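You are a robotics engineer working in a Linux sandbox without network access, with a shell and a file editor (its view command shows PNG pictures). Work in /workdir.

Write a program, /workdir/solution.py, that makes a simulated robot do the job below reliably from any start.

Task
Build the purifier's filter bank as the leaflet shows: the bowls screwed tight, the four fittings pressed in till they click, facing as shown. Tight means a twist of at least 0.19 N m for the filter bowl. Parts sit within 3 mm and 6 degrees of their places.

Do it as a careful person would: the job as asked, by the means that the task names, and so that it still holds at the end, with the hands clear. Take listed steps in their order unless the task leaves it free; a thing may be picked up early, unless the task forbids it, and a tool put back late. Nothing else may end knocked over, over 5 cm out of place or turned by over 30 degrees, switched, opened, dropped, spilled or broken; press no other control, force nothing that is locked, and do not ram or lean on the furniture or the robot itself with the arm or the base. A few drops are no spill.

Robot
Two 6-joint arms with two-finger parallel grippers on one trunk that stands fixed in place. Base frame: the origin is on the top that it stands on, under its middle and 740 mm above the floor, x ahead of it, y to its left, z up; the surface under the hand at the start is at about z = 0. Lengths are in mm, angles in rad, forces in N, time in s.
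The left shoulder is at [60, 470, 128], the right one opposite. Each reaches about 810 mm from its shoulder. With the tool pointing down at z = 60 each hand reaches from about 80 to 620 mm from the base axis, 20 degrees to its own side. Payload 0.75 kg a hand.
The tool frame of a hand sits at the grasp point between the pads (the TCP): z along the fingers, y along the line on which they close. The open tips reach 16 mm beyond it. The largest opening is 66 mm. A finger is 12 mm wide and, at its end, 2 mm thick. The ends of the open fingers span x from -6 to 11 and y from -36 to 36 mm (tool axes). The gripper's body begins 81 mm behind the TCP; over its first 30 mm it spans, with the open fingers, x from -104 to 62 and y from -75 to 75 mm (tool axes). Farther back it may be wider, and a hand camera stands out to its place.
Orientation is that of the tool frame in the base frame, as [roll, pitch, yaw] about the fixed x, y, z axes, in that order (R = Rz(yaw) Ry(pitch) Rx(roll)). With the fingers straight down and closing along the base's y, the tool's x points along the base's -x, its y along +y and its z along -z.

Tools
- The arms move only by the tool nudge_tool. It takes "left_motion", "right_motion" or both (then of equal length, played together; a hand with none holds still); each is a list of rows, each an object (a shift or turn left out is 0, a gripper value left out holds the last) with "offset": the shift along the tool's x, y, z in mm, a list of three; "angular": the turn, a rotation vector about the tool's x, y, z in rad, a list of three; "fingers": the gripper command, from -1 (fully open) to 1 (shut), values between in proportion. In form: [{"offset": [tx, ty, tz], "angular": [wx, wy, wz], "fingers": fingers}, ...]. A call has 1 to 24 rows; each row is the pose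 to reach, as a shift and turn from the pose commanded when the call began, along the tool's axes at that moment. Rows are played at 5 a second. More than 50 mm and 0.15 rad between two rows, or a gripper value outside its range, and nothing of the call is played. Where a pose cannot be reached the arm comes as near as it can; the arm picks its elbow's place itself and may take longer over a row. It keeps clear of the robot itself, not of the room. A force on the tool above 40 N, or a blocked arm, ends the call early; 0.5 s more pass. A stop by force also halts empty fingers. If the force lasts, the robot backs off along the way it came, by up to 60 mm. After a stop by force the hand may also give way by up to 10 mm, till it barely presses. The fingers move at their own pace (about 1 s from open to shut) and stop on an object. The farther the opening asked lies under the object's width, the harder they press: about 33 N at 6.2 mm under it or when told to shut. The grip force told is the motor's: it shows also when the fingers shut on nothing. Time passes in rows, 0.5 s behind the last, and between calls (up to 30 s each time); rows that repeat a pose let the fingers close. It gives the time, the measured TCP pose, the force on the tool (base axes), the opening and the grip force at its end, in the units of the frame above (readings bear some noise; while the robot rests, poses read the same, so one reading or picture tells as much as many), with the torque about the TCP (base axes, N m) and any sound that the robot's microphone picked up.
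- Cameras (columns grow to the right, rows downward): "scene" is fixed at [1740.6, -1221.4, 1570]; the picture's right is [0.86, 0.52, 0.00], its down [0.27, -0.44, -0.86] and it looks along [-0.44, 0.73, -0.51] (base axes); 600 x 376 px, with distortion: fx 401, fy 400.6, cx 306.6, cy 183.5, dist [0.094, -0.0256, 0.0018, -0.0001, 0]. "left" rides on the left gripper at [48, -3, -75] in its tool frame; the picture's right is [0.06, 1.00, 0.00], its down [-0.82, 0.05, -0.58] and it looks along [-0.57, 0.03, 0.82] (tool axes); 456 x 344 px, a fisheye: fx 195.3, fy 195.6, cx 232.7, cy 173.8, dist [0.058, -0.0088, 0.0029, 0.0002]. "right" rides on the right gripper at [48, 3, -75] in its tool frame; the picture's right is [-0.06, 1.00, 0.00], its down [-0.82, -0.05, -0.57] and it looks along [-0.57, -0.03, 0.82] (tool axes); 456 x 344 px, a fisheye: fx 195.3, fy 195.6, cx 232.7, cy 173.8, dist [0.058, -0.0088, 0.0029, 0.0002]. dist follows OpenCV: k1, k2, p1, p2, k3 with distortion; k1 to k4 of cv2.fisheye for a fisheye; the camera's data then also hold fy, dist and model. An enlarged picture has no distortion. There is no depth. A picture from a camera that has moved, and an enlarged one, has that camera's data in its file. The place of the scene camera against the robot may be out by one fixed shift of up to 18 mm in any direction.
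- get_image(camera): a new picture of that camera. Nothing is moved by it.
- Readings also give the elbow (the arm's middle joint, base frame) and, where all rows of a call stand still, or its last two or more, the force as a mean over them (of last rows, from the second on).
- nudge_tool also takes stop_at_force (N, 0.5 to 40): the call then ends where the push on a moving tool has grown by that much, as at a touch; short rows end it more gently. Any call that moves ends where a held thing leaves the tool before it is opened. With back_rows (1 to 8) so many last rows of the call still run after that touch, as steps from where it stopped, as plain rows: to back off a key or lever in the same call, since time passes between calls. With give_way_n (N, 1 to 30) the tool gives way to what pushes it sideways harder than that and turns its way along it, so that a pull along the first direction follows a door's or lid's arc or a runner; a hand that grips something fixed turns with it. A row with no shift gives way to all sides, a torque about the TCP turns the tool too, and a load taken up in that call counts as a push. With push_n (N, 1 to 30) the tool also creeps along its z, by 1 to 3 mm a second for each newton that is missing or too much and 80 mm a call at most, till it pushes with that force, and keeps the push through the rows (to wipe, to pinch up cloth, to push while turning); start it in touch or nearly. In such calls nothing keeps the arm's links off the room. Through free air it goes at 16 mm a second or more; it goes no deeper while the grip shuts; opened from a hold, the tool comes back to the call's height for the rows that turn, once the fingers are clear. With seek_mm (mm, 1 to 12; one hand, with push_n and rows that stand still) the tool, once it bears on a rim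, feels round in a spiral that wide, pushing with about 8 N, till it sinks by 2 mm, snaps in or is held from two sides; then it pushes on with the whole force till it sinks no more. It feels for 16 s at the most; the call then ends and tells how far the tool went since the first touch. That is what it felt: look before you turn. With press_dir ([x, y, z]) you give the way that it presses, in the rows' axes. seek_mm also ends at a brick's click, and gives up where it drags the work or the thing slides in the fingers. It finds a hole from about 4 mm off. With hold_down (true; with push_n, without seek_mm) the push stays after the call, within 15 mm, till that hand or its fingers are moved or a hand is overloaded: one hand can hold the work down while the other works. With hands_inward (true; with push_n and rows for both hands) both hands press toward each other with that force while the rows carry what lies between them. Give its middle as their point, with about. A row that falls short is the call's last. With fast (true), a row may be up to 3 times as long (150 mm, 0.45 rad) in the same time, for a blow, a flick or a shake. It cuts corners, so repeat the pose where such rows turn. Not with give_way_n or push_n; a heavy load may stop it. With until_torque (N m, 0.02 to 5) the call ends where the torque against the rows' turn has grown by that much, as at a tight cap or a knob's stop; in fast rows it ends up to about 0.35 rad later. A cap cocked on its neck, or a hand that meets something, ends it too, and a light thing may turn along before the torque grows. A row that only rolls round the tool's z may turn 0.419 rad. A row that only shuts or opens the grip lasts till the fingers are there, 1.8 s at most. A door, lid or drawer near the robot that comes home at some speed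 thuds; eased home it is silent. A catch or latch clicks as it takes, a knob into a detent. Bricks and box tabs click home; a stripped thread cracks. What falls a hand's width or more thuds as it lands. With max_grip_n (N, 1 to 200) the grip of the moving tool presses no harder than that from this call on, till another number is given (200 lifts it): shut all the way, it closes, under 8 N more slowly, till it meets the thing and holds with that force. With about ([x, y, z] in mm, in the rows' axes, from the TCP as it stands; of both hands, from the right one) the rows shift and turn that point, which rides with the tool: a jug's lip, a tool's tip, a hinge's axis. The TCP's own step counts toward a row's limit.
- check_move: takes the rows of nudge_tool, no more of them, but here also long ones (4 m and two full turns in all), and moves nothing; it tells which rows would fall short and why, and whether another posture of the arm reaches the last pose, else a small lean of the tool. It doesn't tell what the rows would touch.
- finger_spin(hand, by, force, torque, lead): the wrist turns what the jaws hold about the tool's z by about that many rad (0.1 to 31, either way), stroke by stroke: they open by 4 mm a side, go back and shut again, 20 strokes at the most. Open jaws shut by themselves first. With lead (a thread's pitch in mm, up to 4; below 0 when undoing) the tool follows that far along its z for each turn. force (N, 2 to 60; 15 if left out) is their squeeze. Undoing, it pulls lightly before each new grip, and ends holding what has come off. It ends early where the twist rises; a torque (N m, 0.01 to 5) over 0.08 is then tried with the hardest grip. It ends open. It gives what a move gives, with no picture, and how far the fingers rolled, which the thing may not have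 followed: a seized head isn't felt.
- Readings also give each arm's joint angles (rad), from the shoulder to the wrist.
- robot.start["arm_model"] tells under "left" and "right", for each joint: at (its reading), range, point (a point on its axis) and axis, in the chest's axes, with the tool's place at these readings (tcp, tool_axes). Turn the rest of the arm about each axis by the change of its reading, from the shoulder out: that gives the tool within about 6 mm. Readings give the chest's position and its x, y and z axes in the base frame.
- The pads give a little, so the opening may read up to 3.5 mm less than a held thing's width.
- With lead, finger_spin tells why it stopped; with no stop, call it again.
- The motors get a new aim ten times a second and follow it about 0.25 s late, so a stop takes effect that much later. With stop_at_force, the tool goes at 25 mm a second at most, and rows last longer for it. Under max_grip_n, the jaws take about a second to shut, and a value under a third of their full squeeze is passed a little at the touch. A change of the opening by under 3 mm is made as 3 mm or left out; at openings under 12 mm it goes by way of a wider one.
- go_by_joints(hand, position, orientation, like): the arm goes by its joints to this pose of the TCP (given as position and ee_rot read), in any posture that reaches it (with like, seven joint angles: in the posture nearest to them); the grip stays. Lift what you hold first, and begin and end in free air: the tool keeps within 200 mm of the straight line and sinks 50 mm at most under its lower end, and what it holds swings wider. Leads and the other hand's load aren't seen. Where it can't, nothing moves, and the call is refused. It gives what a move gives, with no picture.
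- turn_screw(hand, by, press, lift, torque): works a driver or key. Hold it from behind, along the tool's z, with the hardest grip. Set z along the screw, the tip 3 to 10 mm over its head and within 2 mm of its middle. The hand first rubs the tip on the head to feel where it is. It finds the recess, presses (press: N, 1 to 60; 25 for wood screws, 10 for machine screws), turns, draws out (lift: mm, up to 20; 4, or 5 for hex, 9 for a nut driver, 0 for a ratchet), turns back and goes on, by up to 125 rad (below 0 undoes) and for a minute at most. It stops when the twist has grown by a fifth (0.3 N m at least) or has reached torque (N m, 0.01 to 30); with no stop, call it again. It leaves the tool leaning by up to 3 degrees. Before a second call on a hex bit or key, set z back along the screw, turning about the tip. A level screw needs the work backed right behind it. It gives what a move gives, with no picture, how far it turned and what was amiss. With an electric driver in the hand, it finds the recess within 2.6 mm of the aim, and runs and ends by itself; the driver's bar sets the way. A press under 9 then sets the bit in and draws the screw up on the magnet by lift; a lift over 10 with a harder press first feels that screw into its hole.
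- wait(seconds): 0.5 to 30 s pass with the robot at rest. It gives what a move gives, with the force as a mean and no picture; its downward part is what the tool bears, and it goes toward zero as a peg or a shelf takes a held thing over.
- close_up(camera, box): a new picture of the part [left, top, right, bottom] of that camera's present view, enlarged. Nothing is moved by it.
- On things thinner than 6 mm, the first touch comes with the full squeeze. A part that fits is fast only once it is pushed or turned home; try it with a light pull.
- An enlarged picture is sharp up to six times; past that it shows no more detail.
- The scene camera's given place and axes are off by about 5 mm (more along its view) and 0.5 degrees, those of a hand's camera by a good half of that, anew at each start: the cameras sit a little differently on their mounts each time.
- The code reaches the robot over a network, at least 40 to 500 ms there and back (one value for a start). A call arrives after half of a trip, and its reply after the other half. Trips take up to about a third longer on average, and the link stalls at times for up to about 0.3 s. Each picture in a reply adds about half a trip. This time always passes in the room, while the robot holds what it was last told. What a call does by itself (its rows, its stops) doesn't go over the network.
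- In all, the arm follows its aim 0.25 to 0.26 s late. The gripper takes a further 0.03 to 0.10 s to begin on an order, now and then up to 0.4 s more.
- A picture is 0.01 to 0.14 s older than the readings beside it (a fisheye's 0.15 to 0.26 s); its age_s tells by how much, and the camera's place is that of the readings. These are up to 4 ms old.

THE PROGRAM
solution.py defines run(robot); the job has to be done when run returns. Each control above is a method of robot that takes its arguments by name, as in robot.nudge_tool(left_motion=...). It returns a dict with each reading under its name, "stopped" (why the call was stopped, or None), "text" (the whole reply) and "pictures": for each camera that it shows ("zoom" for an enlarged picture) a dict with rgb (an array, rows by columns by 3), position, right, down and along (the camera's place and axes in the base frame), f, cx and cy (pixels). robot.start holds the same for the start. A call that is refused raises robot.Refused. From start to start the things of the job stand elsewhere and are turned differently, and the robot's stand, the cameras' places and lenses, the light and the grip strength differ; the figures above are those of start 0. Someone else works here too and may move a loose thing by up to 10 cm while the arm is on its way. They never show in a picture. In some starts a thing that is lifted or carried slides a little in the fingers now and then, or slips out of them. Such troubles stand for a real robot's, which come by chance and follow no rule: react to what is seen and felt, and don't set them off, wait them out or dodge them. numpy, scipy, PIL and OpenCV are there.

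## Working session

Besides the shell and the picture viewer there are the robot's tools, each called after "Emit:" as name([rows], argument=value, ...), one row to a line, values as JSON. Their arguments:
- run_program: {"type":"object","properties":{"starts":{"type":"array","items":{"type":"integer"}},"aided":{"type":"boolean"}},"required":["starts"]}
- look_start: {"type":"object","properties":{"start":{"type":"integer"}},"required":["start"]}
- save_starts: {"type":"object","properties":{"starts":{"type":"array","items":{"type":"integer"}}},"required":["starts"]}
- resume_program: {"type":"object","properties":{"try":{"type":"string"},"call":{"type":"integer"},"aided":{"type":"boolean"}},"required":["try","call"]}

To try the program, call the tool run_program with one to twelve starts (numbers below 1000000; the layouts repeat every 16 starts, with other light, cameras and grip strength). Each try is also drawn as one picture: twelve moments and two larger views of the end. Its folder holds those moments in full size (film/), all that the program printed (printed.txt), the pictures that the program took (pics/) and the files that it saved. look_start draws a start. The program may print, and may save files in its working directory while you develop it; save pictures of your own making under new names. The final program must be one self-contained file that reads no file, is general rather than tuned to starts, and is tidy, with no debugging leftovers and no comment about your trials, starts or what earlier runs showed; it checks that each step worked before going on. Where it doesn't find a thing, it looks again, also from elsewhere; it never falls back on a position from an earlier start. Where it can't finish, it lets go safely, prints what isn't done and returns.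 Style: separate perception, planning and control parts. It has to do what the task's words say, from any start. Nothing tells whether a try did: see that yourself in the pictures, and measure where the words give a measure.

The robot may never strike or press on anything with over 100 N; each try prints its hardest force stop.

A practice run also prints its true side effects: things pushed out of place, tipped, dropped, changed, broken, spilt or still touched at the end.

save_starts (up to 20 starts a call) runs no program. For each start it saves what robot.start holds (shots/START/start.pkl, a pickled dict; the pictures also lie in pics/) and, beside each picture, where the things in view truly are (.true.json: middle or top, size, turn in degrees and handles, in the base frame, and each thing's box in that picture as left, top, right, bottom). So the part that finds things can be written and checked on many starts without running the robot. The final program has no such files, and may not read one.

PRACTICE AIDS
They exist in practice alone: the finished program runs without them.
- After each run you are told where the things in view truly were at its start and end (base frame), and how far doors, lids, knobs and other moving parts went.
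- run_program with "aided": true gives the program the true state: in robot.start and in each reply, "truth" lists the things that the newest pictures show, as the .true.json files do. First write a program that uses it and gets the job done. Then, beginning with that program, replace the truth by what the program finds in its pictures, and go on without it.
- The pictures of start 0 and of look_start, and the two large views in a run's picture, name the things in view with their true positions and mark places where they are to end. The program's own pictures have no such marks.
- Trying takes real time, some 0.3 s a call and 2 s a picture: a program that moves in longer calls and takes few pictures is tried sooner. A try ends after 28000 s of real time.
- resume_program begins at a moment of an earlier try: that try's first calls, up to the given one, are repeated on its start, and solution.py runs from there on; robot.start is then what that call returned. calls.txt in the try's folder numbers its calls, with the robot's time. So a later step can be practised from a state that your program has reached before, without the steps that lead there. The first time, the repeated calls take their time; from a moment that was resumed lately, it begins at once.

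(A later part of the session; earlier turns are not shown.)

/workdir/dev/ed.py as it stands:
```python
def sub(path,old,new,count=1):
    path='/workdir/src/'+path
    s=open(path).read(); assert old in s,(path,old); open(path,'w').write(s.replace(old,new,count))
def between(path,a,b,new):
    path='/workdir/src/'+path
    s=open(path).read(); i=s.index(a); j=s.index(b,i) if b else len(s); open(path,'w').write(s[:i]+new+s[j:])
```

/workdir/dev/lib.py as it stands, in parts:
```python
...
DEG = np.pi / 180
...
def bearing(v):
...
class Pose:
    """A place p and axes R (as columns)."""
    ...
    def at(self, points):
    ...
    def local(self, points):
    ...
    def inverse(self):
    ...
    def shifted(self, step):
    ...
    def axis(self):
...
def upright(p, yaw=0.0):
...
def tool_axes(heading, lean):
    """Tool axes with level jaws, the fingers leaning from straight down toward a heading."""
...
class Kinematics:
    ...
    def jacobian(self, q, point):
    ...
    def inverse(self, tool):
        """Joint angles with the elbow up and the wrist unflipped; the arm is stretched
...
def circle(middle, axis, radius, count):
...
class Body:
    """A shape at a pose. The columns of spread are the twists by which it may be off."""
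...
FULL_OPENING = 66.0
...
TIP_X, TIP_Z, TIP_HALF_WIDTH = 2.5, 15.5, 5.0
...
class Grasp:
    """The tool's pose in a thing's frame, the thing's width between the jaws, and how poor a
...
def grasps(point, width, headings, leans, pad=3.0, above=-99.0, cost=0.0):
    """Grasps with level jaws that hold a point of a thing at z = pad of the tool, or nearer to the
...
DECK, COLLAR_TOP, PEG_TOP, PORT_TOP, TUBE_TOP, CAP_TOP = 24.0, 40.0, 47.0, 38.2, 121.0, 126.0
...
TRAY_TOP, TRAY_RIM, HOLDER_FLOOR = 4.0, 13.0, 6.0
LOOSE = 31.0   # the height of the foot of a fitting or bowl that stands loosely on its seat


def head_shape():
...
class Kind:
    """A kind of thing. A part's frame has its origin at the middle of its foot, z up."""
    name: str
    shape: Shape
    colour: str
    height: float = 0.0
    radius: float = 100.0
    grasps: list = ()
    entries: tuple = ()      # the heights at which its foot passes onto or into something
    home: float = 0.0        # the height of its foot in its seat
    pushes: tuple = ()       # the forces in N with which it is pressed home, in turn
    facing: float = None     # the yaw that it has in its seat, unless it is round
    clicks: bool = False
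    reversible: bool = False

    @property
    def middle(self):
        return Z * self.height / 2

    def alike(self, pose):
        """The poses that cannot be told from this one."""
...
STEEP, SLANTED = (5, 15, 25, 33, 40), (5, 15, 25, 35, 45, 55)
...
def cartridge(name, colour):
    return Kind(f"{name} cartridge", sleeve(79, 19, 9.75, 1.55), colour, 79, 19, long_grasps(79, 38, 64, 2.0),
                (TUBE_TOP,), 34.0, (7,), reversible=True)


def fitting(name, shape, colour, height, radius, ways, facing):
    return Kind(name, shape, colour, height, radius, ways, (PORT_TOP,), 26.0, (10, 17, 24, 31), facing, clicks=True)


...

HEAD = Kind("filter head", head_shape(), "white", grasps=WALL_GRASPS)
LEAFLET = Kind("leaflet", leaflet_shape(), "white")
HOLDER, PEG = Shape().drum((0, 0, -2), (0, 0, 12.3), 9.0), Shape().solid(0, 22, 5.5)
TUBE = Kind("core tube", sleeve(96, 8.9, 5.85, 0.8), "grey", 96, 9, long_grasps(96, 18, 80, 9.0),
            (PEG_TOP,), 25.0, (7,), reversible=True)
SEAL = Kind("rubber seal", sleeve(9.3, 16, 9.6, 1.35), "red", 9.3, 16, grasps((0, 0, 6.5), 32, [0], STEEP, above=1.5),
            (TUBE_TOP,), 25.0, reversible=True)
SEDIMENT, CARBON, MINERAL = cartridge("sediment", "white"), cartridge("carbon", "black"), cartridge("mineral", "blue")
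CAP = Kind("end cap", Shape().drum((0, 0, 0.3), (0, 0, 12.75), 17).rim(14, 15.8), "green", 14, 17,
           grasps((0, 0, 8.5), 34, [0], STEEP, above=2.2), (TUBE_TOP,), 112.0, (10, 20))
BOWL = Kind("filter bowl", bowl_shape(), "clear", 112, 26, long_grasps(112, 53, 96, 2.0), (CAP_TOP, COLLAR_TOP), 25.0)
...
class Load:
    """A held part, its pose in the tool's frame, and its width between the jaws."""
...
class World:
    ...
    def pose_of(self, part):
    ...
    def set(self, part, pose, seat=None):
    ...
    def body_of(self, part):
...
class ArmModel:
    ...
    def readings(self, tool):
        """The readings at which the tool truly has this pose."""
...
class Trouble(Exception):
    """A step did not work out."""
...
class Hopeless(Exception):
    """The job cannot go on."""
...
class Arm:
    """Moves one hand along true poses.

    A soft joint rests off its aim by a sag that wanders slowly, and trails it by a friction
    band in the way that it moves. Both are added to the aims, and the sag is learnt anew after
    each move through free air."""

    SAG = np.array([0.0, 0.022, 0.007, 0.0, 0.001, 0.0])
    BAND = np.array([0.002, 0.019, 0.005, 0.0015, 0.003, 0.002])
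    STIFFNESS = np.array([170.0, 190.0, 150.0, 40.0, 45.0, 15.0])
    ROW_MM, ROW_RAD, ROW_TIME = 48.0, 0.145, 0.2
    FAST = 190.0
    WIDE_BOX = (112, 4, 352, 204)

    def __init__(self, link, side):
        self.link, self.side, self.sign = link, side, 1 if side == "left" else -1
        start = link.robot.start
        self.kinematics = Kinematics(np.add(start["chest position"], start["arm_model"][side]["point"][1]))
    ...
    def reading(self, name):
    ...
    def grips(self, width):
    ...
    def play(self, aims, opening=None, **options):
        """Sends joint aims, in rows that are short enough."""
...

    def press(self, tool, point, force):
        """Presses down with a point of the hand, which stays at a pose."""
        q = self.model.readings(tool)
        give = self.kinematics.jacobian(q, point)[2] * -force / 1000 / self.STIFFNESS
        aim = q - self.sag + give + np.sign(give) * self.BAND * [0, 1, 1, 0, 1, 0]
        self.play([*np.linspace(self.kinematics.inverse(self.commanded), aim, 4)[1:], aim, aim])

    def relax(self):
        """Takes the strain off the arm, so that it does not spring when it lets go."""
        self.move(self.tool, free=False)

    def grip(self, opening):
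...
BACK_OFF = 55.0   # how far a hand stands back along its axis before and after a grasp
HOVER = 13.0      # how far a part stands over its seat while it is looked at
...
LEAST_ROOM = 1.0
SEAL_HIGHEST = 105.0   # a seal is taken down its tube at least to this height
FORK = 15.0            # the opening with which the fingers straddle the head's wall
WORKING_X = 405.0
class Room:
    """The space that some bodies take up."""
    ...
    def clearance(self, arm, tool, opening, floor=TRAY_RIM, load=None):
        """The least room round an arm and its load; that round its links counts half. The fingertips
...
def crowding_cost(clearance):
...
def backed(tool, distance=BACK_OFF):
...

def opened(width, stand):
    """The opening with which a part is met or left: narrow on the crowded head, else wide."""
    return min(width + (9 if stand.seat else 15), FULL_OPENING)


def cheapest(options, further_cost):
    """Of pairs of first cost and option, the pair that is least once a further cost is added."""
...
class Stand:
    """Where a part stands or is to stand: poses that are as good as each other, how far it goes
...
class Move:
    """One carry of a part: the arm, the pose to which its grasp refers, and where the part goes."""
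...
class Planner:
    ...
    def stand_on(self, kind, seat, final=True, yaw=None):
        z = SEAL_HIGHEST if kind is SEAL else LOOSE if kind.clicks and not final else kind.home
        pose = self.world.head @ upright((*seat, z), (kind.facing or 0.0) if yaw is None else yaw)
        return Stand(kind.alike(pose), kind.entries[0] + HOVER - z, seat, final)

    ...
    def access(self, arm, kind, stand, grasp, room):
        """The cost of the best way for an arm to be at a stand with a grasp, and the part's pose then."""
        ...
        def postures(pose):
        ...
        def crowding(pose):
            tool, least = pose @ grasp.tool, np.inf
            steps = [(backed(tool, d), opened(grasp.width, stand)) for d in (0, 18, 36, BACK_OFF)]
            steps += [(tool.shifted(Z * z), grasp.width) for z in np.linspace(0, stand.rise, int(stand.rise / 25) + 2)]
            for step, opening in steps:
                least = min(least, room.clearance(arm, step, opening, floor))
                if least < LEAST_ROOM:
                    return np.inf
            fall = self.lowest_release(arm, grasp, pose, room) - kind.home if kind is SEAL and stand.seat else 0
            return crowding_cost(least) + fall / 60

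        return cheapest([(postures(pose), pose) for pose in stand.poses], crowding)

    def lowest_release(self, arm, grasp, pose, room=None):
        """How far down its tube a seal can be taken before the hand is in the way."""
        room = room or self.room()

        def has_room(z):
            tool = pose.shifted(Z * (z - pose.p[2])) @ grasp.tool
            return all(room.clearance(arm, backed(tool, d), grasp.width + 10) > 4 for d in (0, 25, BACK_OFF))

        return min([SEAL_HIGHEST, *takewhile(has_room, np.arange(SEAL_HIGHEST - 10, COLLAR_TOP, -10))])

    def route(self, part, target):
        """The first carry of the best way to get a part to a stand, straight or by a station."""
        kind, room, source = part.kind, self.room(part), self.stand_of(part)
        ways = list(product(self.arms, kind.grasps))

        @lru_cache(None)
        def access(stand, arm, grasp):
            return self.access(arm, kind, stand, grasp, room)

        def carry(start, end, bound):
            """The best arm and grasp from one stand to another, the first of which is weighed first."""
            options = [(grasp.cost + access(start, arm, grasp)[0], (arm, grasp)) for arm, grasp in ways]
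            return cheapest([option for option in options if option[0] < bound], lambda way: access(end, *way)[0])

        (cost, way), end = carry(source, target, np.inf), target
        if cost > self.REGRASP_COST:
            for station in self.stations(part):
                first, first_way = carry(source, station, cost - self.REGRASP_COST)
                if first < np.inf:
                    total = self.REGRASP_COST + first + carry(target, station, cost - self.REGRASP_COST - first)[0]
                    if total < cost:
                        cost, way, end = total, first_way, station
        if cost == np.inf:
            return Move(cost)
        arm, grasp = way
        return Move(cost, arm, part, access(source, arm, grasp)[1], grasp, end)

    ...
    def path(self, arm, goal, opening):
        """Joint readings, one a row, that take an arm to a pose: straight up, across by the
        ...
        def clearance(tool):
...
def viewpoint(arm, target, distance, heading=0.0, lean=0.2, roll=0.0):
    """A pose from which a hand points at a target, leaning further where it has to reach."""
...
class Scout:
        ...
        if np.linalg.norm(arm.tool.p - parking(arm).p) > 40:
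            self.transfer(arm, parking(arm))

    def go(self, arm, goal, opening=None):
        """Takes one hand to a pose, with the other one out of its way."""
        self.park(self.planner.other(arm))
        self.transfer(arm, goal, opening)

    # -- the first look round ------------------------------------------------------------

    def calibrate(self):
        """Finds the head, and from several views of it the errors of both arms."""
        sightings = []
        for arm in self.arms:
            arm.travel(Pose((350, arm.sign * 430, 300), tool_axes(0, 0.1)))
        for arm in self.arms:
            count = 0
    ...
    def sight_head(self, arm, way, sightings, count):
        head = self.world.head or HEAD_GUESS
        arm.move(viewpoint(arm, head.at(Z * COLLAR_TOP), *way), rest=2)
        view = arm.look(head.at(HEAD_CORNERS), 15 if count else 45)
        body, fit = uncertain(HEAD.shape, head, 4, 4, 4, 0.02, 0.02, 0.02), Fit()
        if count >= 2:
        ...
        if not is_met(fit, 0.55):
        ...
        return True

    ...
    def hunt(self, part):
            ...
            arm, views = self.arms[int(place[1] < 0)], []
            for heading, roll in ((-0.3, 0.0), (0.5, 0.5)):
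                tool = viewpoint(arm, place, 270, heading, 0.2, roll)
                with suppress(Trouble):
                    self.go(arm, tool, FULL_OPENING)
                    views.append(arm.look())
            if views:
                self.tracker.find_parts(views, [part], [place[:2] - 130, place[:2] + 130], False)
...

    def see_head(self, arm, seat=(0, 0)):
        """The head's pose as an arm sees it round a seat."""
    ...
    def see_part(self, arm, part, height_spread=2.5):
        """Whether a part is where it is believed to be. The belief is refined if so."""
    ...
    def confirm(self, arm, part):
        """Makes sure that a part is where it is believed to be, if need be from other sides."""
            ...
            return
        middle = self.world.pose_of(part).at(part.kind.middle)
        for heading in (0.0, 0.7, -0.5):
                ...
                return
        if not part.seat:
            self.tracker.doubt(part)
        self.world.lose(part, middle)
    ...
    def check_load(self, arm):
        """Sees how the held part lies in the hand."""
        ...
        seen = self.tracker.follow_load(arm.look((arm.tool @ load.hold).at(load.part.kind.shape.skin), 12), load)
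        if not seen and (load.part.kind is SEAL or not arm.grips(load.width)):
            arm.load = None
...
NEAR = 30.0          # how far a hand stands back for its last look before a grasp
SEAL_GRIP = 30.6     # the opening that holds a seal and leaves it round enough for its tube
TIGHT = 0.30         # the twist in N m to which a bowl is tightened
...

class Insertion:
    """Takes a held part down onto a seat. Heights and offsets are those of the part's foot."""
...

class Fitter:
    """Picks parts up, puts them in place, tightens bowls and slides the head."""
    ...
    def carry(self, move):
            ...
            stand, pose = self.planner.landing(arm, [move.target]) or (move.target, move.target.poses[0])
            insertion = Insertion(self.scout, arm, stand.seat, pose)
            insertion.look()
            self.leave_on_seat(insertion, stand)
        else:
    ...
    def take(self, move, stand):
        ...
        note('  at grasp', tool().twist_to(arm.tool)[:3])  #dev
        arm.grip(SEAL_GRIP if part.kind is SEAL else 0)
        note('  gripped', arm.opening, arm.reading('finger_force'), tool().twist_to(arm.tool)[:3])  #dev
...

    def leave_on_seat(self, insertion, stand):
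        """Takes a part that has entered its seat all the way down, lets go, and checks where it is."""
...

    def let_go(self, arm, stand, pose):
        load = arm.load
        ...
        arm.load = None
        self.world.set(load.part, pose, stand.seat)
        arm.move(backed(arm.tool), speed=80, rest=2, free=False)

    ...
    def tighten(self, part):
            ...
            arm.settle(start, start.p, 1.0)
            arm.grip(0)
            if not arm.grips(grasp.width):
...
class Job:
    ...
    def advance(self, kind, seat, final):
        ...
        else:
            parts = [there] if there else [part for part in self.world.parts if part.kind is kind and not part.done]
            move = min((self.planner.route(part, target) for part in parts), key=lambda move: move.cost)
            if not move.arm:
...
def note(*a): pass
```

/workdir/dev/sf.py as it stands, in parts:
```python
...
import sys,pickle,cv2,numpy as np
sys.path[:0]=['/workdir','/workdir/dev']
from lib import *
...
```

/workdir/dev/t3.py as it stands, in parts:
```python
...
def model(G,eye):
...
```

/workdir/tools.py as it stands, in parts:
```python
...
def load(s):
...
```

```bash
cd /workdir; cat src/10_geometry.py; sed -n 1,200p runs/015_start5/out.txt | cut -c1-170 | tail -75
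```

```text
# ======================================================================================
# Geometry
# ======================================================================================

X, Y, Z = np.eye(3)
DEG = np.pi / 180


def turn(vector):
    """The rotation matrix of a rotation vector."""
    return cv2.Rodrigues(np.asarray(vector, float))[0]


def turn_vector(matrix):
    return Rotation.from_matrix(matrix).as_rotvec()


def unit(v):
    return v / (np.linalg.norm(v, axis=-1, keepdims=True) + 1e-12)


def wrap(angle):
    return (angle + np.pi) % (2 * np.pi) - np.pi


def bearing(v):
    return float(np.arctan2(v[1], v[0]))


def turn_between(a, b):
    """The shortest rotation that takes the unit vector a to b."""
    axis = np.cross(a, b)
    return turn(unit(axis) * np.arctan2(np.linalg.norm(axis), a @ b))


def twist_length(twist):
    return max(np.linalg.norm(twist[:3]), 290 * np.linalg.norm(twist[3:]))


class Pose:
    """A place p and axes R (as columns)."""

    def __init__(self, p=(0, 0, 0), R=np.eye(3)):
        self.p, self.R = np.array(p, float), np.array(R, float)

    def __matmul__(self, other):
        return Pose(self.at(other.p), self.R @ other.R)

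    def at(self, points):
        return np.asarray(points, float) @ self.R.T + self.p

    def local(self, points):
        return (np.asarray(points, float) - self.p) @ self.R

    def inverse(self):
        return Pose(-self.R.T @ self.p, self.R.T)

    def shifted(self, step):
        return Pose(self.p + step, self.R)

    def twisted(self, twist):
        """Shifted by twist[:3] and turned about its own origin by twist[3:]."""
        return Pose(self.p + twist[:3], turn(twist[3:]) @ self.R)

    def twist_to(self, other):
        return np.r_[other.p - self.p, turn_vector(other.R @ self.R.T)]

    def turned_about(self, point, vector):
        R = turn(vector)
        return Pose(point + R @ (self.p - point), R @ self.R)

    @property
    def axis(self):
        return self.R[:, 2]

    @property
    def yaw(self):
        return bearing(self.R[:, 0])


def upright(p, yaw=0.0):
    return Pose(p, turn(Z * yaw))


def tool_axes(heading, lean):
    """Tool axes with level jaws, the fingers leaning from straight down toward a heading."""
    return turn(Z * heading) @ turn(Y * (np.pi - lean))


class Kinematics:
    """One arm: waist, shoulder, elbow, forearm roll, wrist pitch and wrist roll."""

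    UPPER = np.array([60.0, 0.0, 300.0])
    FORE = 300.0
    HAND = 199.7
    LOW = np.array([-3.05, -1.81, 0.22, -3.05, -1.83, -3.05])
    HIGH = np.array([3.05, 1.22, 3.10, 3.05, 2.19, 3.05])

    def __init__(self, shoulder):
        self.shoulder = np.array(shoulder, float)

    def chain(self, q):
        """The tool's pose, and each joint's axis with a point on it."""
        waist = turn(Z * q[0])
        upper = waist @ turn(Y * q[1])
        fore = upper @ turn(Y * q[2])
        rolled = fore @ turn(Z * q[3])
        pitched = rolled @ turn(Y * q[4])
        elbow = self.shoulder + upper @ self.UPPER
        wrist = elbow + fore[:, 2] * self.FORE
        tool = Pose(wrist + pitched[:, 2] * self.HAND, pitched @ turn(Z * q[5]))
        axes = np.array([Z, waist[:, 1], waist[:, 1], fore[:, 2], rolled[:, 1], pitched[:, 2]])
        return tool, axes, np.array([self.shoulder, self.shoulder, elbow, wrist, wrist, wrist])

    def forward(self, q):
        return self.chain(q)[0]

    def jacobian(self, q, point):
        _, axes, points = self.chain(q)
        return np.vstack([np.cross(axes, point - points).T, axes.T])

    def links(self, tool):
        """Points along the upper arm, the elbow and the forearm, and the arm's radius at each."""
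        q = self.inverse(tool)
        upper = turn(Z * q[0]) @ turn(Y * q[1])
        elbow, wrist = self.shoulder + upper @ self.UPPER, tool.p - self.HAND * tool.axis
        points = np.vstack([self.shoulder + np.outer(np.arange(150, 300, 20), upper[:, 2]),
                            elbow + np.outer([-25, 25], upper[:, 1]), np.linspace(elbow, wrist, 13)])
        return points, np.repeat([17, 26, 24, 33], [8, 4, 5, 6])

    def stretch(self, tool):
        """How far the wrist is from the shoulder."""
        return float(np.linalg.norm(tool.p - self.HAND * tool.axis - self.shoulder))

    def inverse(self, tool):
        """Joint angles with the elbow up and the wrist unflipped; the arm is stretched
        out toward a pose that lies too far off."""
        wrist = tool.p - self.HAND * tool.axis - self.shoulder
        upper, crank = np.linalg.norm(self.UPPER), np.arctan2(self.UPPER[0], self.UPPER[2])
        cosine = (wrist @ wrist - upper ** 2 - self.FORE ** 2) / (2 * upper * self.FORE)
        bend = np.arccos(np.clip(cosine, -1, 1))
        lift = np.arctan2(self.FORE * np.sin(bend), upper + self.FORE * np.cos(bend))
        q = [bearing(wrist), np.arctan2(np.hypot(*wrist[:2]), wrist[2]) - lift - crank, bend + crank]
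        M = (turn(Z * q[0]) @ turn(Y * (q[1] + q[2]))).T @ tool.R
        return np.array(q + [bearing(M[:, 2]), np.arccos(np.clip(M[2, 2], -1, 1)), np.arctan2(M[2, 1], -M[2, 0])])
[138 238s]   hover 4 [0.  0.4 1.4]
[139 240s]   TRY pressure gauge 0 [ 0.4 -0.6 -0.8] aim [0. 0. 0.] F [0.1, 1.5, 5.3]
[141 242s]   hover 8 [-1.1 -0.   2. ]
[142 243s]   hover 4 [-0.1  0.2  0.2]
[143 244s]   TRY pressure gauge 1 [-0.  -0.3 -2.3] aim [-0.2  0.4  0. ] F [1.8, -0.9, 1.4]
[146 247s] load pressure gauge 52 101 0.71 [-0.1 -0.1 -0.1 -0.  -0.2 -0.2] match 0.35
[147 247s] head 53 187 0.79 [ 0.1  0.2  0.4  0.1 -0.1  0. ]
[148 249s]   hover 8 [-0.6 -0.1  7.2]
[149 250s]   hover 4 [0.8 0.9 4.8]
[150 251s]   hover 3 [-0.2 -0.4  3.9]
[151 253s]   TRY pressure gauge 2 [-0.5 -0.3 -3.5] aim [-0.2  0.6  0. ] F [1.3, -0.6, 1.7]
[152 254s]   low 30.0 [-0.  -0.3 32.6] F [-6.5, 4.7, -0.5]
[156 258s] head 54 220 0.69 [-0.2 -0.4  0.2 -0.  -0.   0.1]
[157 258s] seated pressure gauge 55 137 0.77 [ 0.1 -0.1 27.7] [-0.5 -0.1] yaw 2.2 match 0.35
[157 258s] === STEP core tube -82.0 True
[157 258s] MOVE 1.9 left [438. 218.   4.] -> (-17.0, -82.0) hd/lean [40, 45]
[160 266s] loose core tube 56 101 0.9 [-0.9 -0.2  0.6  0.   0.1 -0. ] match 0.65
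[162 268s] loose core tube 57 101 0.87 [-0.1  0.1  0.1  0.1  0.1  0. ] match 0.63
[164 271s]   at grasp [-0.2  0.8  0.8]
[165 273s]   gripped 16.4 33.4 [0.3 0.5 0. ]
[167 274s] load core tube 58 88 0.84 [ 0.1 -0.1  0.4  0.2  0.9 -0.2] match 0.58
[169 280s] load core tube 59 87 0.83 [0.1 0.  0.  0.  0.1 0. ] match 0.56
[170 280s] head 60 102 0.68 [ 0.1 -0.  -0.1  0.1  0.  -0. ]
[172 282s] load core tube 61 87 0.85 [ 0.  0. -0. -0.  0.  0.] match 0.56
[173 282s] head 62 106 0.73 [-0.1  0.1 -0.3  0.   0.  -0. ]
[174 284s]   hover 8 [ 1.  -0.9  9.3]
[175 285s]   hover 4 [0.4 0.2 3.4]
[176 286s]   TRY core tube 0 [ 0.5  0.3 -5.6] aim [0. 0. 0.] F [0.4, -2.0, 1.6]
[177 287s]   low 24.0 [ 1.  -0.3 25.7] F [0.9, -0.4, 5.6]
[178 289s]   press 7 [ 0.6 -0.1 25.5] F [3.0, -6.9, 16.5] 
[182 293s] head 63 169 0.8 [-0.2 -0.1  0.1  0.   0.   0. ]
[183 293s] seated core tube 64 101 0.79 [ 0.2  0.3 25.8] [-0.4 -0.1] yaw -60.0 match 0.58
[183 293s] === STEP core tube 0.0 True
[183 293s] MOVE 0.7 left [444. 298.   4.] -> (-17.0, 0.0) hd/lean [10, 35]
[185 298s] loose core tube 65 106 0.87 [-0.9  0.5  0.8 -0.   0.  -0. ] match 0.65
[187 300s] loose core tube 66 110 0.84 [ 0.2 -0.1  0.   0.  -0.  -0. ] match 0.64
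[190 304s]   at grasp [0.7 0.2 0.1]
[191 305s]   gripped 16.4 32.8 [0.9 0.1 0.3]
[193 307s] load core tube 67 92 0.85 [-0.  -0.1 -0.3  0.2  1.  -0.1] match 0.59
[195 311s] load core tube 68 89 0.74 [ 0.  -0.1 -0.1  0.  -0.1 -0. ] match 0.59
[196 311s] head 69 205 0.8 [-0.   0.1  0.1  0.1  0.1 -0. ]
[198 313s] load core tube 70 89 0.75 [-0.   0.  -0.1 -0.1 -0.1  0. ] match 0.6
[199 313s] head 71 206 0.73 [-0.2 -0.1  0.1  0.   0.   0. ]
[200 315s]   hover 8 [0.3 0.9 8.7]
[201 316s]   hover 4 [1.  0.7 4.6]
[202 317s]   hover 3 [-0.7 -0.3  3.5]
[203 318s]   hover 3 [0.3 0.7 1.4]
[204 319s]   TRY core tube 0 [-0.1  0.1 -6.4] aim [0. 0. 0.] F [0.3, -0.1, 1.9]
[205 320s]   low 24.0 [ 0.2 -0.6 26. ] F [1.1, 0.1, 5.1]
[206 322s]   press 7 [ 0.4 -0.5 25.9] F [3.4, -4.7, 16.8] 
[210 327s] head 72 236 0.78 [ 0.1 -0.   0.2  0.   0.  -0. ]
[211 327s] seated core tube 73 106 0.75 [-0.3 -0.2 25.8] [0.  0.2] yaw -50.0 match 0.64
[211 327s] === STEP core tube 82.0 True
[211 327s] MOVE 0.0 left [450. 378.   4.] -> (-17.0, 82.0) hd/lean [-10, 15]
[213 331s] loose core tube 74 132 0.94 [-0.8 -0.   1.  -0.1 -0.   0. ] match 0.69
[215 333s] loose core tube 75 129 0.95 [-0.   0.1 -0.2 -0.1 -0.1 -0. ] match 0.67
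[217 336s]   at grasp [-0.4  0.3 -0.8]
[218 338s]   gripped 16.7 33.2 [-0.3  0.4 -0.9]
[220 339s] load core tube 76 98 0.95 [-0.  -0.6 -0.4  0.7 -0.1 -0.1] match 0.61
[222 343s] load core tube 77 94 0.78 [-2.3  0.3  1.2 -0.2 -1.1  0.1] match 0.54
[223 343s] head 78 121 0.92 [ 0.2 -0.3  0.1  0.   0.   0.1]
[225 345s] load core tube 79 98 0.76 [ 0.1  0.1 -0.  -0.1  0.   0. ] match 0.55
[226 345s] head 80 118 0.93 [-0.3 -0.   0.1  0.   0.  -0.1]
[227 347s]   hover 8 [ 0.1 -1.   9.2]
[228 348s]   hover 4 [-0.5 -0.9  4.2]
[229 349s]   hover 3 [0.5 0.9 1.2]
[230 350s]   hover 3 [-0.8  0.7  2. ]
[231 352s]   TRY core tube 0 [ 1.6  0.  -4.9] aim [0. 0. 0.] F [1.8, -1.4, 1.2]
[232 353s]   low 24.0 [ 0.9 -0.1 26.5] F [1.5, -1.1, 1.4]
[233 355s]   press 7 [ 0.6  0.1 25.5] F [4.4, -4.7, 14.5] 
[237 359s] head 81 168 0.9 [-0.   0.   0.3 -0.   0.   0. ]
[238 359s] seated core tube 82 133 0.74 [-0.2  0.3 25.3] [0.1 0.1] yaw -50.0 match 0.66
[238 359s] === STEP rubber seal -82.0 True
[238 359s] ABORTED
[238 359s] real time 737 cpu 51 pictures 83
```

```bash
cd /workdir; cp -r src src_ctx7; cat > /tmp/e1.py <<'EOF'
import sys; sys.path.insert(0,'/workdir/dev')
from ed import *
# ---- things
sub('24_things.py','''    pushes: tuple = ()       # the forces in N with which it is pressed home, in turn
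''','''    push: float = 0.0        # the most force in N with which it is pressed home
''')
sub('24_things.py','(TUBE_TOP,), 34.0, (7,), reversible=True)','(TUBE_TOP,), 34.0, 25.0, reversible=True)')
sub('24_things.py','26.0, (10, 17, 24, 31), facing','26.0, 34.0, facing')
sub('24_things.py','(PEG_TOP,), 25.0, (7,), reversible=True)','(PEG_TOP,), 25.0, 15.0, reversible=True)')
sub('24_things.py','''9.3, 16, grasps((0, 0, 6.5), 32, [0], STEEP, above=1.5),
            (TUBE_TOP,), 25.0, reversible=True)''','''9.3, 16, SEAL_GRASPS,
            (TUBE_TOP,), 25.0, 34.0, reversible=True)''')
sub('24_things.py','112.0, (10, 20))','112.0, 34.0)')
sub('24_things.py','''
HEAD = Kind(''','''# A seal is taken by its wall, and pushed down its tube with the lowest corners of both fingertips.
SEAL_GRASPS = [grasp for y, lean in product((-12.1, 12.1), STEEP)
               for grasp in grasps((0.11 * lean, y, 7), 7.8, [0], [lean], above=4.3)]
SEAL_PUSHES = [Grasp(Pose(Z * 9.3 - R @ (TIP_X + TIP_HALF_WIDTH, 0, TIP_Z), R), 23.0, ((lean - 25) / 30) ** 2)
               for lean in (22, 28, 34, 40) for R in [tool_axes(0, lean * DEG)]]

HEAD = Kind(''')
sub('24_things.py','''LOOSE = 31.0   # the height of the foot of a fitting or bowl that stands loosely on its seat
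''','''LOOSE = 31.0   # the height of the foot of a fitting or bowl that stands loosely on its seat
PERCH = 117.5  # that of a seal that has just been set onto its tube
''')
# ---- control
between('50_control.py','    def press(self','    def relax','''    def give(self, point, force):
        """How far the joints give when a point of the hand presses down with a force."""
        return self.kinematics.jacobian(self.q, point)[2] * -force / 1000 / self.STIFFNESS

    def hardness(self, point):
        """The force in N with which a point of the hand presses for each mm that it is held up."""
        return float(-1 / (self.kinematics.jacobian(self.q, point)[2] @ self.give(point, 1.0)))

    def press(self, tools, point, force):
        """Goes through poses, one a row, while a point of the hand presses down with a force."""
        aims = np.array(self.aims([self.model.readings(tool) for tool in tools])) + self.give(point, force)
        self.play([*aims, aims[-1]])

''')
sub('50_control.py','[170.0, 190.0, 150.0, 40.0, 45.0, 15.0]','[170.0, 180.0, 220.0, 70.0, 70.0, 30.0]')
# ---- planning
sub('60_planning.py','SEAL_HIGHEST = 105.0   # a seal is taken down its tube at least to this height\n','')
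sub('60_planning.py','FORK = 15.0            #','FORK = 15.0       #')
sub('60_planning.py','z = SEAL_HIGHEST if kind is SEAL','z = PERCH if kind is SEAL')
between('60_planning.py','            fall = self.lowest_release','    def route(','''            return crowding_cost(least)

        return cheapest([(postures(pose), pose) for pose in stand.poses], crowding)

    def pushing(self, part):
        """The best way to push a seal down its tube."""
        world, kind = self.world, part.kind
        room = Room([Body(LEAFLET.shape, world.leaflet)]
                    + [world.body_of(other) for other in world.parts if other.pose and other.seat != part.seat])
        stand = Stand(kind.alike(world.head @ upright((*part.seat, kind.home))), TUBE_TOP + HOVER - kind.home, part.seat)
        ways = [(*self.access(arm, kind, stand, push, room), arm, push) for arm, push in product(self.arms, SEAL_PUSHES)]
        cost, pose, arm, push = min(ways, key=lambda way: way[0] + way[3].cost)
        return Move(cost, arm, part, pose, push, stand) if cost < np.inf else Move(cost)

''')
# ---- skills
between('80_skills.py','SEAL_GRIP =','TIGHT =','')
between('80_skills.py','class Insertion:','class Fitter:','''class Descent:
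    """Takes a part down the upright over a seat. Heights and offsets are those of the part's foot."""

    STEP = 15.0

    def __init__(self, scout, arm, load, seat, pose):
        self.scout, self.arm, self.load, self.seat, self.kind = scout, arm, load, seat, load.part.kind
        self.place = upright((*seat, 0), (scout.world.head.inverse() @ pose).yaw)
        self.frame = scout.world.head @ self.place

    def look(self):
        if self.arm.load:
            self.scout.check_load(self.arm)
        self.frame = self.scout.see_head(self.arm, self.seat) @ self.place

    def tool(self, z, aside=(0, 0, 0)):
        return self.frame @ Pose(np.add(Z * z, aside)) @ self.load.hold.inverse()

    @property
    def point(self):
        return self.arm.tool.at(self.load.hold.p)

    @property
    def foot(self):
        return self.frame.local(self.point)

    def line_up(self, entry, aside=(0, 0, 0)):
        """Brings the foot close over the place at which it enters."""
        for z in (8, 4, 3, 3):
            self.arm.move(self.tool(entry + z, aside), speed=40)
            note('  hover', z, self.foot - Z * entry - aside)  #dev
            if z < 8 and np.linalg.norm((self.foot - aside)[:2]) < 0.7:
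                return

    def thread(self, entry):
        """Lowers the part till its foot has passed a height. Where it is held up, it feels round."""
        for attempt in range(5):
            if attempt:
                self.arm.move(self.tool(entry + 8, self.foot * [1, 1, 0]), self.tool(entry + HOVER - 3), speed=50, free=False)
                self.arm.move(self.tool(entry + HOVER), rest=2)
            self.look()
            self.line_up(entry)
            self.arm.move(self.tool(entry - 7), speed=25, free=False)
            for radius in (1.2, 2.2, 3.2, None):
                note('  TRY', self.kind.name, attempt, radius, self.foot - Z * entry, 'F', self.arm.reading('wrist_force'))  #dev
                if self.foot[2] < entry - 2.8:
                    return
                if radius:
                    ring = [*circle(np.zeros(3), Z, radius, 8), np.zeros(3)]
                    self.arm.press([self.tool(entry - 4, aside) for aside in ring], self.point, 2.0)
        raise Trouble(f"the {self.kind.name} does not go onto its seat")

    def push(self, goal, most, clicks=False):
        """Takes the foot down to a height, or till it clicks, pressing the harder the more it
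        lags. Tells whether it got there."""
        arm, force, aside = self.arm, 0.0, np.zeros(3)
        arm.link.sounds = ""
        while True:
            z = self.foot[2]
            aim = max(z - self.STEP, min(goal - 2, z - 2))
            with suppress(Stopped):
                arm.press([self.tool(h, aside) for h in np.linspace(z, aim, 4)[1:]], self.point, force)
            foot = self.foot
            note('  push', round(force, 1), foot, 'lag', round(foot[2] - aim, 1), 'aside', aside[:2], 'F', arm.reading('wrist_force'), arm.link.sounds)  #dev
            stuck = z - foot[2] < 1.5
            if arm.link.sounds if clicks else foot[2] < goal + 1.5 and (stuck or foot[2] < goal - 1):
                return True
            if force >= most and stuck or foot[2] < goal - 8:
                return False
            force = np.clip(force + max(arm.hardness(self.point) * (foot[2] - aim), 5.0 if stuck else -5.0), 0, most)
            aside = np.clip(aside - 0.5 * foot * [1, 1, 0], -4, 4)


''')
between('80_skills.py','            insertion = Insertion(self.scout, arm, stand.seat, pose)\n            insertion.look()\n            self.leave','        else:','''            descent = Descent(self.scout, arm, arm.load, stand.seat, pose)
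            descent.look()
            self.leave_on_seat(descent, stand)
''')
sub('80_skills.py','arm.grip(SEAL_GRIP if part.kind is SEAL else 0)','arm.grip(0)')
between('80_skills.py','            insertion = Insertion(','        else:','''            descent = Descent(self.scout, arm, arm.load, stand.seat, pose)
            descent.look()
            if part.kind is SEAL:
                descent.look()
                descent.line_up(TUBE_TOP)
            for entry in part.kind.entries if part.kind is not SEAL else ():
                descent.thread(entry)
            self.leave_on_seat(descent, stand)
''')
between('80_skills.py','    def leave_on_seat','    def let_go','''    def leave_on_seat(self, descent, stand):
        """Takes a part down as far as it goes in the hand, lets go, and checks where it is."""
        arm, kind, part, home = descent.arm, descent.kind, descent.load.part, False
        if kind is SEAL:
            descent.push(PERCH, 12.0)
        elif kind is BOWL or kind.clicks and not stand.final:
            descent.push(LOOSE + 1, 3.0)
        else:
            home = descent.push(kind.home, kind.push, kind.clicks) and stand.final
        self.let_go(arm, stand, self.world.head @ descent.place.shifted(Z * (kind.home if home else descent.foot[2])))
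        self.scout.confirm(arm, part)
        part.done = home and part.pose.p[2] < kind.home + 2.5

    def push_down(self, move):
        """Pushes a seal down its tube with the fingertips."""
        arm, part, kind = move.arm, move.part, move.part.kind
        descent = Descent(self.scout, arm, Load(part, move.grasp.tool.inverse(), move.grasp.width), part.seat, move.pose)
        self.scout.go(arm, descent.tool(TUBE_TOP + HOVER), move.grasp.width)
        descent.look()
        descent.line_up(max(part.pose.p[2], PERCH))
        descent.push(kind.home, kind.push)
        part.pose = descent.place.shifted(Z * max(descent.foot[2], kind.home))
        arm.relax()
        arm.grip(opened(move.grasp.width, move.target))
        arm.move(backed(arm.tool), speed=80, rest=2, free=False)
        self.scout.confirm(arm, part)
        part.done = part.pose.p[2] < kind.home + 2

''')
sub('80_skills.py','''        self.world.set(load.part, pose, stand.seat)
        arm.move(backed(arm.tool), speed=80''','''        self.world.set(load.part, pose, stand.seat)
        arm.move(*clear_of(load.part.kind, arm.tool), speed=80''')
sub('60_planning.py','''def opened(width, stand):''','''def clear_of(kind, tool):
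    """The poses by which a hand leaves a part. A finger that is in a seal's bore first comes straight out."""
    return [tool.shifted(Z * 9), backed(tool.shifted(Z * 9), BACK_OFF - 9)] if kind is SEAL else [backed(tool)]


def opened(width, stand):''')
sub('90_job.py','''        else:
            parts = [there]''','''        elif there and kind is SEAL:
            move = self.planner.pushing(there)
            if not move.arm:
                raise Hopeless("neither hand can push the seal down")
            note('PUSH', round(move.cost, 1), move.arm.side, 'hd/lean', [round(a / DEG) for t in [move.pose @ move.grasp.tool] for a in (bearing(t.axis), np.arccos(-t.axis[2]))])  #dev
            self.fitter.push_down(move)
        else:
            parts = [there]''')
# ---- scout: viewpoints with room
sub('70_scout.py','''    # -- the first look round''','''    def go_to_see(self, arm, target, *way):
        """Points a hand at a target, if there is room for that."""
        tool = viewpoint(arm, target, *way)
        if self.planner.room().clearance(arm, tool, FULL_OPENING, load=arm.load) < 7:
            return False
        with suppress(Trouble):
            self.go(arm, tool, None if arm.load else FULL_OPENING)
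            return True
        return False

    # -- the first look round''')
between('70_scout.py','            for heading, roll in ((-0.3','            if views:','''            for way in ((-0.3, 0.2, 0.0), (0.5, 0.2, 0.5), (0.1, 0.1, 0.0), (0.8, 0.4, 0.0)):
                if len(views) < 2 and self.go_to_see(arm, place, 270, *way):
                    views.append(arm.look())
''')
between('70_scout.py','            with suppress(Trouble):\n                self.go(arm, viewpoint(arm, self.world.head.at(Z * 90)','                view = arm.look','''            if self.go_to_see(arm, self.world.head.at(Z * 90), *way):
''')
between('70_scout.py','        middle = self.world.pose_of(part).at(part.kind.middle)','        if not part.seat:\n            self.tracker.doubt','''        middle, looks = self.world.pose_of(part).at(part.kind.middle), 0
        for other, heading in product((arm, self.planner.other(arm)), (0.0, 0.7, -0.5)):
            if looks < 3 and self.go_to_see(other, middle, 110 + part.kind.height / 2, heading, 0.15):
                looks += 1
                if self.see_part(other, part, 20 if part.kind is SEAL and part.seat else 4):
                    return
''')
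sub('70_scout.py','if not seen and (load.part.kind is SEAL or not arm.grips(load.width)):','if not seen and not arm.grips(load.width):')
EOF
python3 /tmp/e1.py; grep -n "def circle" -A6 src/20_shapes.py; grep -n "def pillar" -A8 src/20_shapes.py;  grep -n "def contains" -A12 src/20_shapes.py; cat src/00_head.py; cat dev/lib.py | head -20
```

```text
12:def circle(middle, axis, radius, count):
13-    angles = np.linspace(0, 2 * np.pi, count, endpoint=False)
14-    return middle + radius * np.c_[np.cos(angles), np.sin(angles)] @ across(axis)
15-
16-
17-@dataclass
18-class Shape:
56:    def pillar(self, low, high, radius, xy=(0, 0)):
57-        self.blocks.append(np.vstack([circle((*xy, z), Z, radius / np.cos(np.pi / 12), 12) for z in (low, high)]))
58-        return self
59-
60-    def line(self, a, b):
61-        self.lines.append((np.array(a, float), np.array(b, float)))
62-        return self
63-
64-    def hulls(self, grown):
118:    def contains(self, point, margin):
119-        return bool(self.hides(point[None], point + 1e-3, margin)[0])
120-
121-    def hides(self, points, eye, margin):
122-        """Which points lie behind the thing's solids, each grown by a margin."""
123-        hidden = np.zeros(len(points), bool)
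124-        for a, b, radius in self.solids:
125-            axis, length = unit(b - a), np.linalg.norm(b - a)
126-            start, step = points - a, eye - points
127-            height, climb = start @ axis, step @ axis + 1e-9
128-            start, step = start - np.outer(height, axis), step - np.outer(climb, axis)
129-            ends = np.array([-margin - height, length + margin - height]) / climb
130-            first, last = np.maximum(ends.min(0), 0), np.minimum(ends.max(0), 1)
"""Builds the purifier's filter bank with two soft, roughly calibrated arms.

The file has five parts: geometry, models of the things, perception, control and
planning, followed by the job itself. Lengths are in mm, angles in rad.
"""
from contextlib import suppress
from copy import copy
from dataclasses import dataclass, field
from functools import cached_property, lru_cache
from itertools import product, takewhile

import cv2
import numpy as np
from scipy.ndimage import gaussian_filter1d, maximum_filter
from scipy.optimize import least_squares
from scipy.spatial import ConvexHull
from scipy.spatial.transform import Rotation

cv2.setNumThreads(1)
"""Builds the purifier's filter bank with two soft, roughly calibrated arms.

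The file has five parts: geometry, models of the things, perception, control and
planning, followed by the job itself. Lengths are in mm, angles in rad.
"""
from contextlib import suppress
from copy import copy
from dataclasses import dataclass, field
from functools import cached_property, lru_cache
from itertools import product, takewhile

import cv2
import numpy as np
from scipy.ndimage import gaussian_filter1d, maximum_filter
from scipy.optimize import least_squares
from scipy.spatial import ConvexHull
from scipy.spatial.transform import Rotation

cv2.setNumThreads(1)
```

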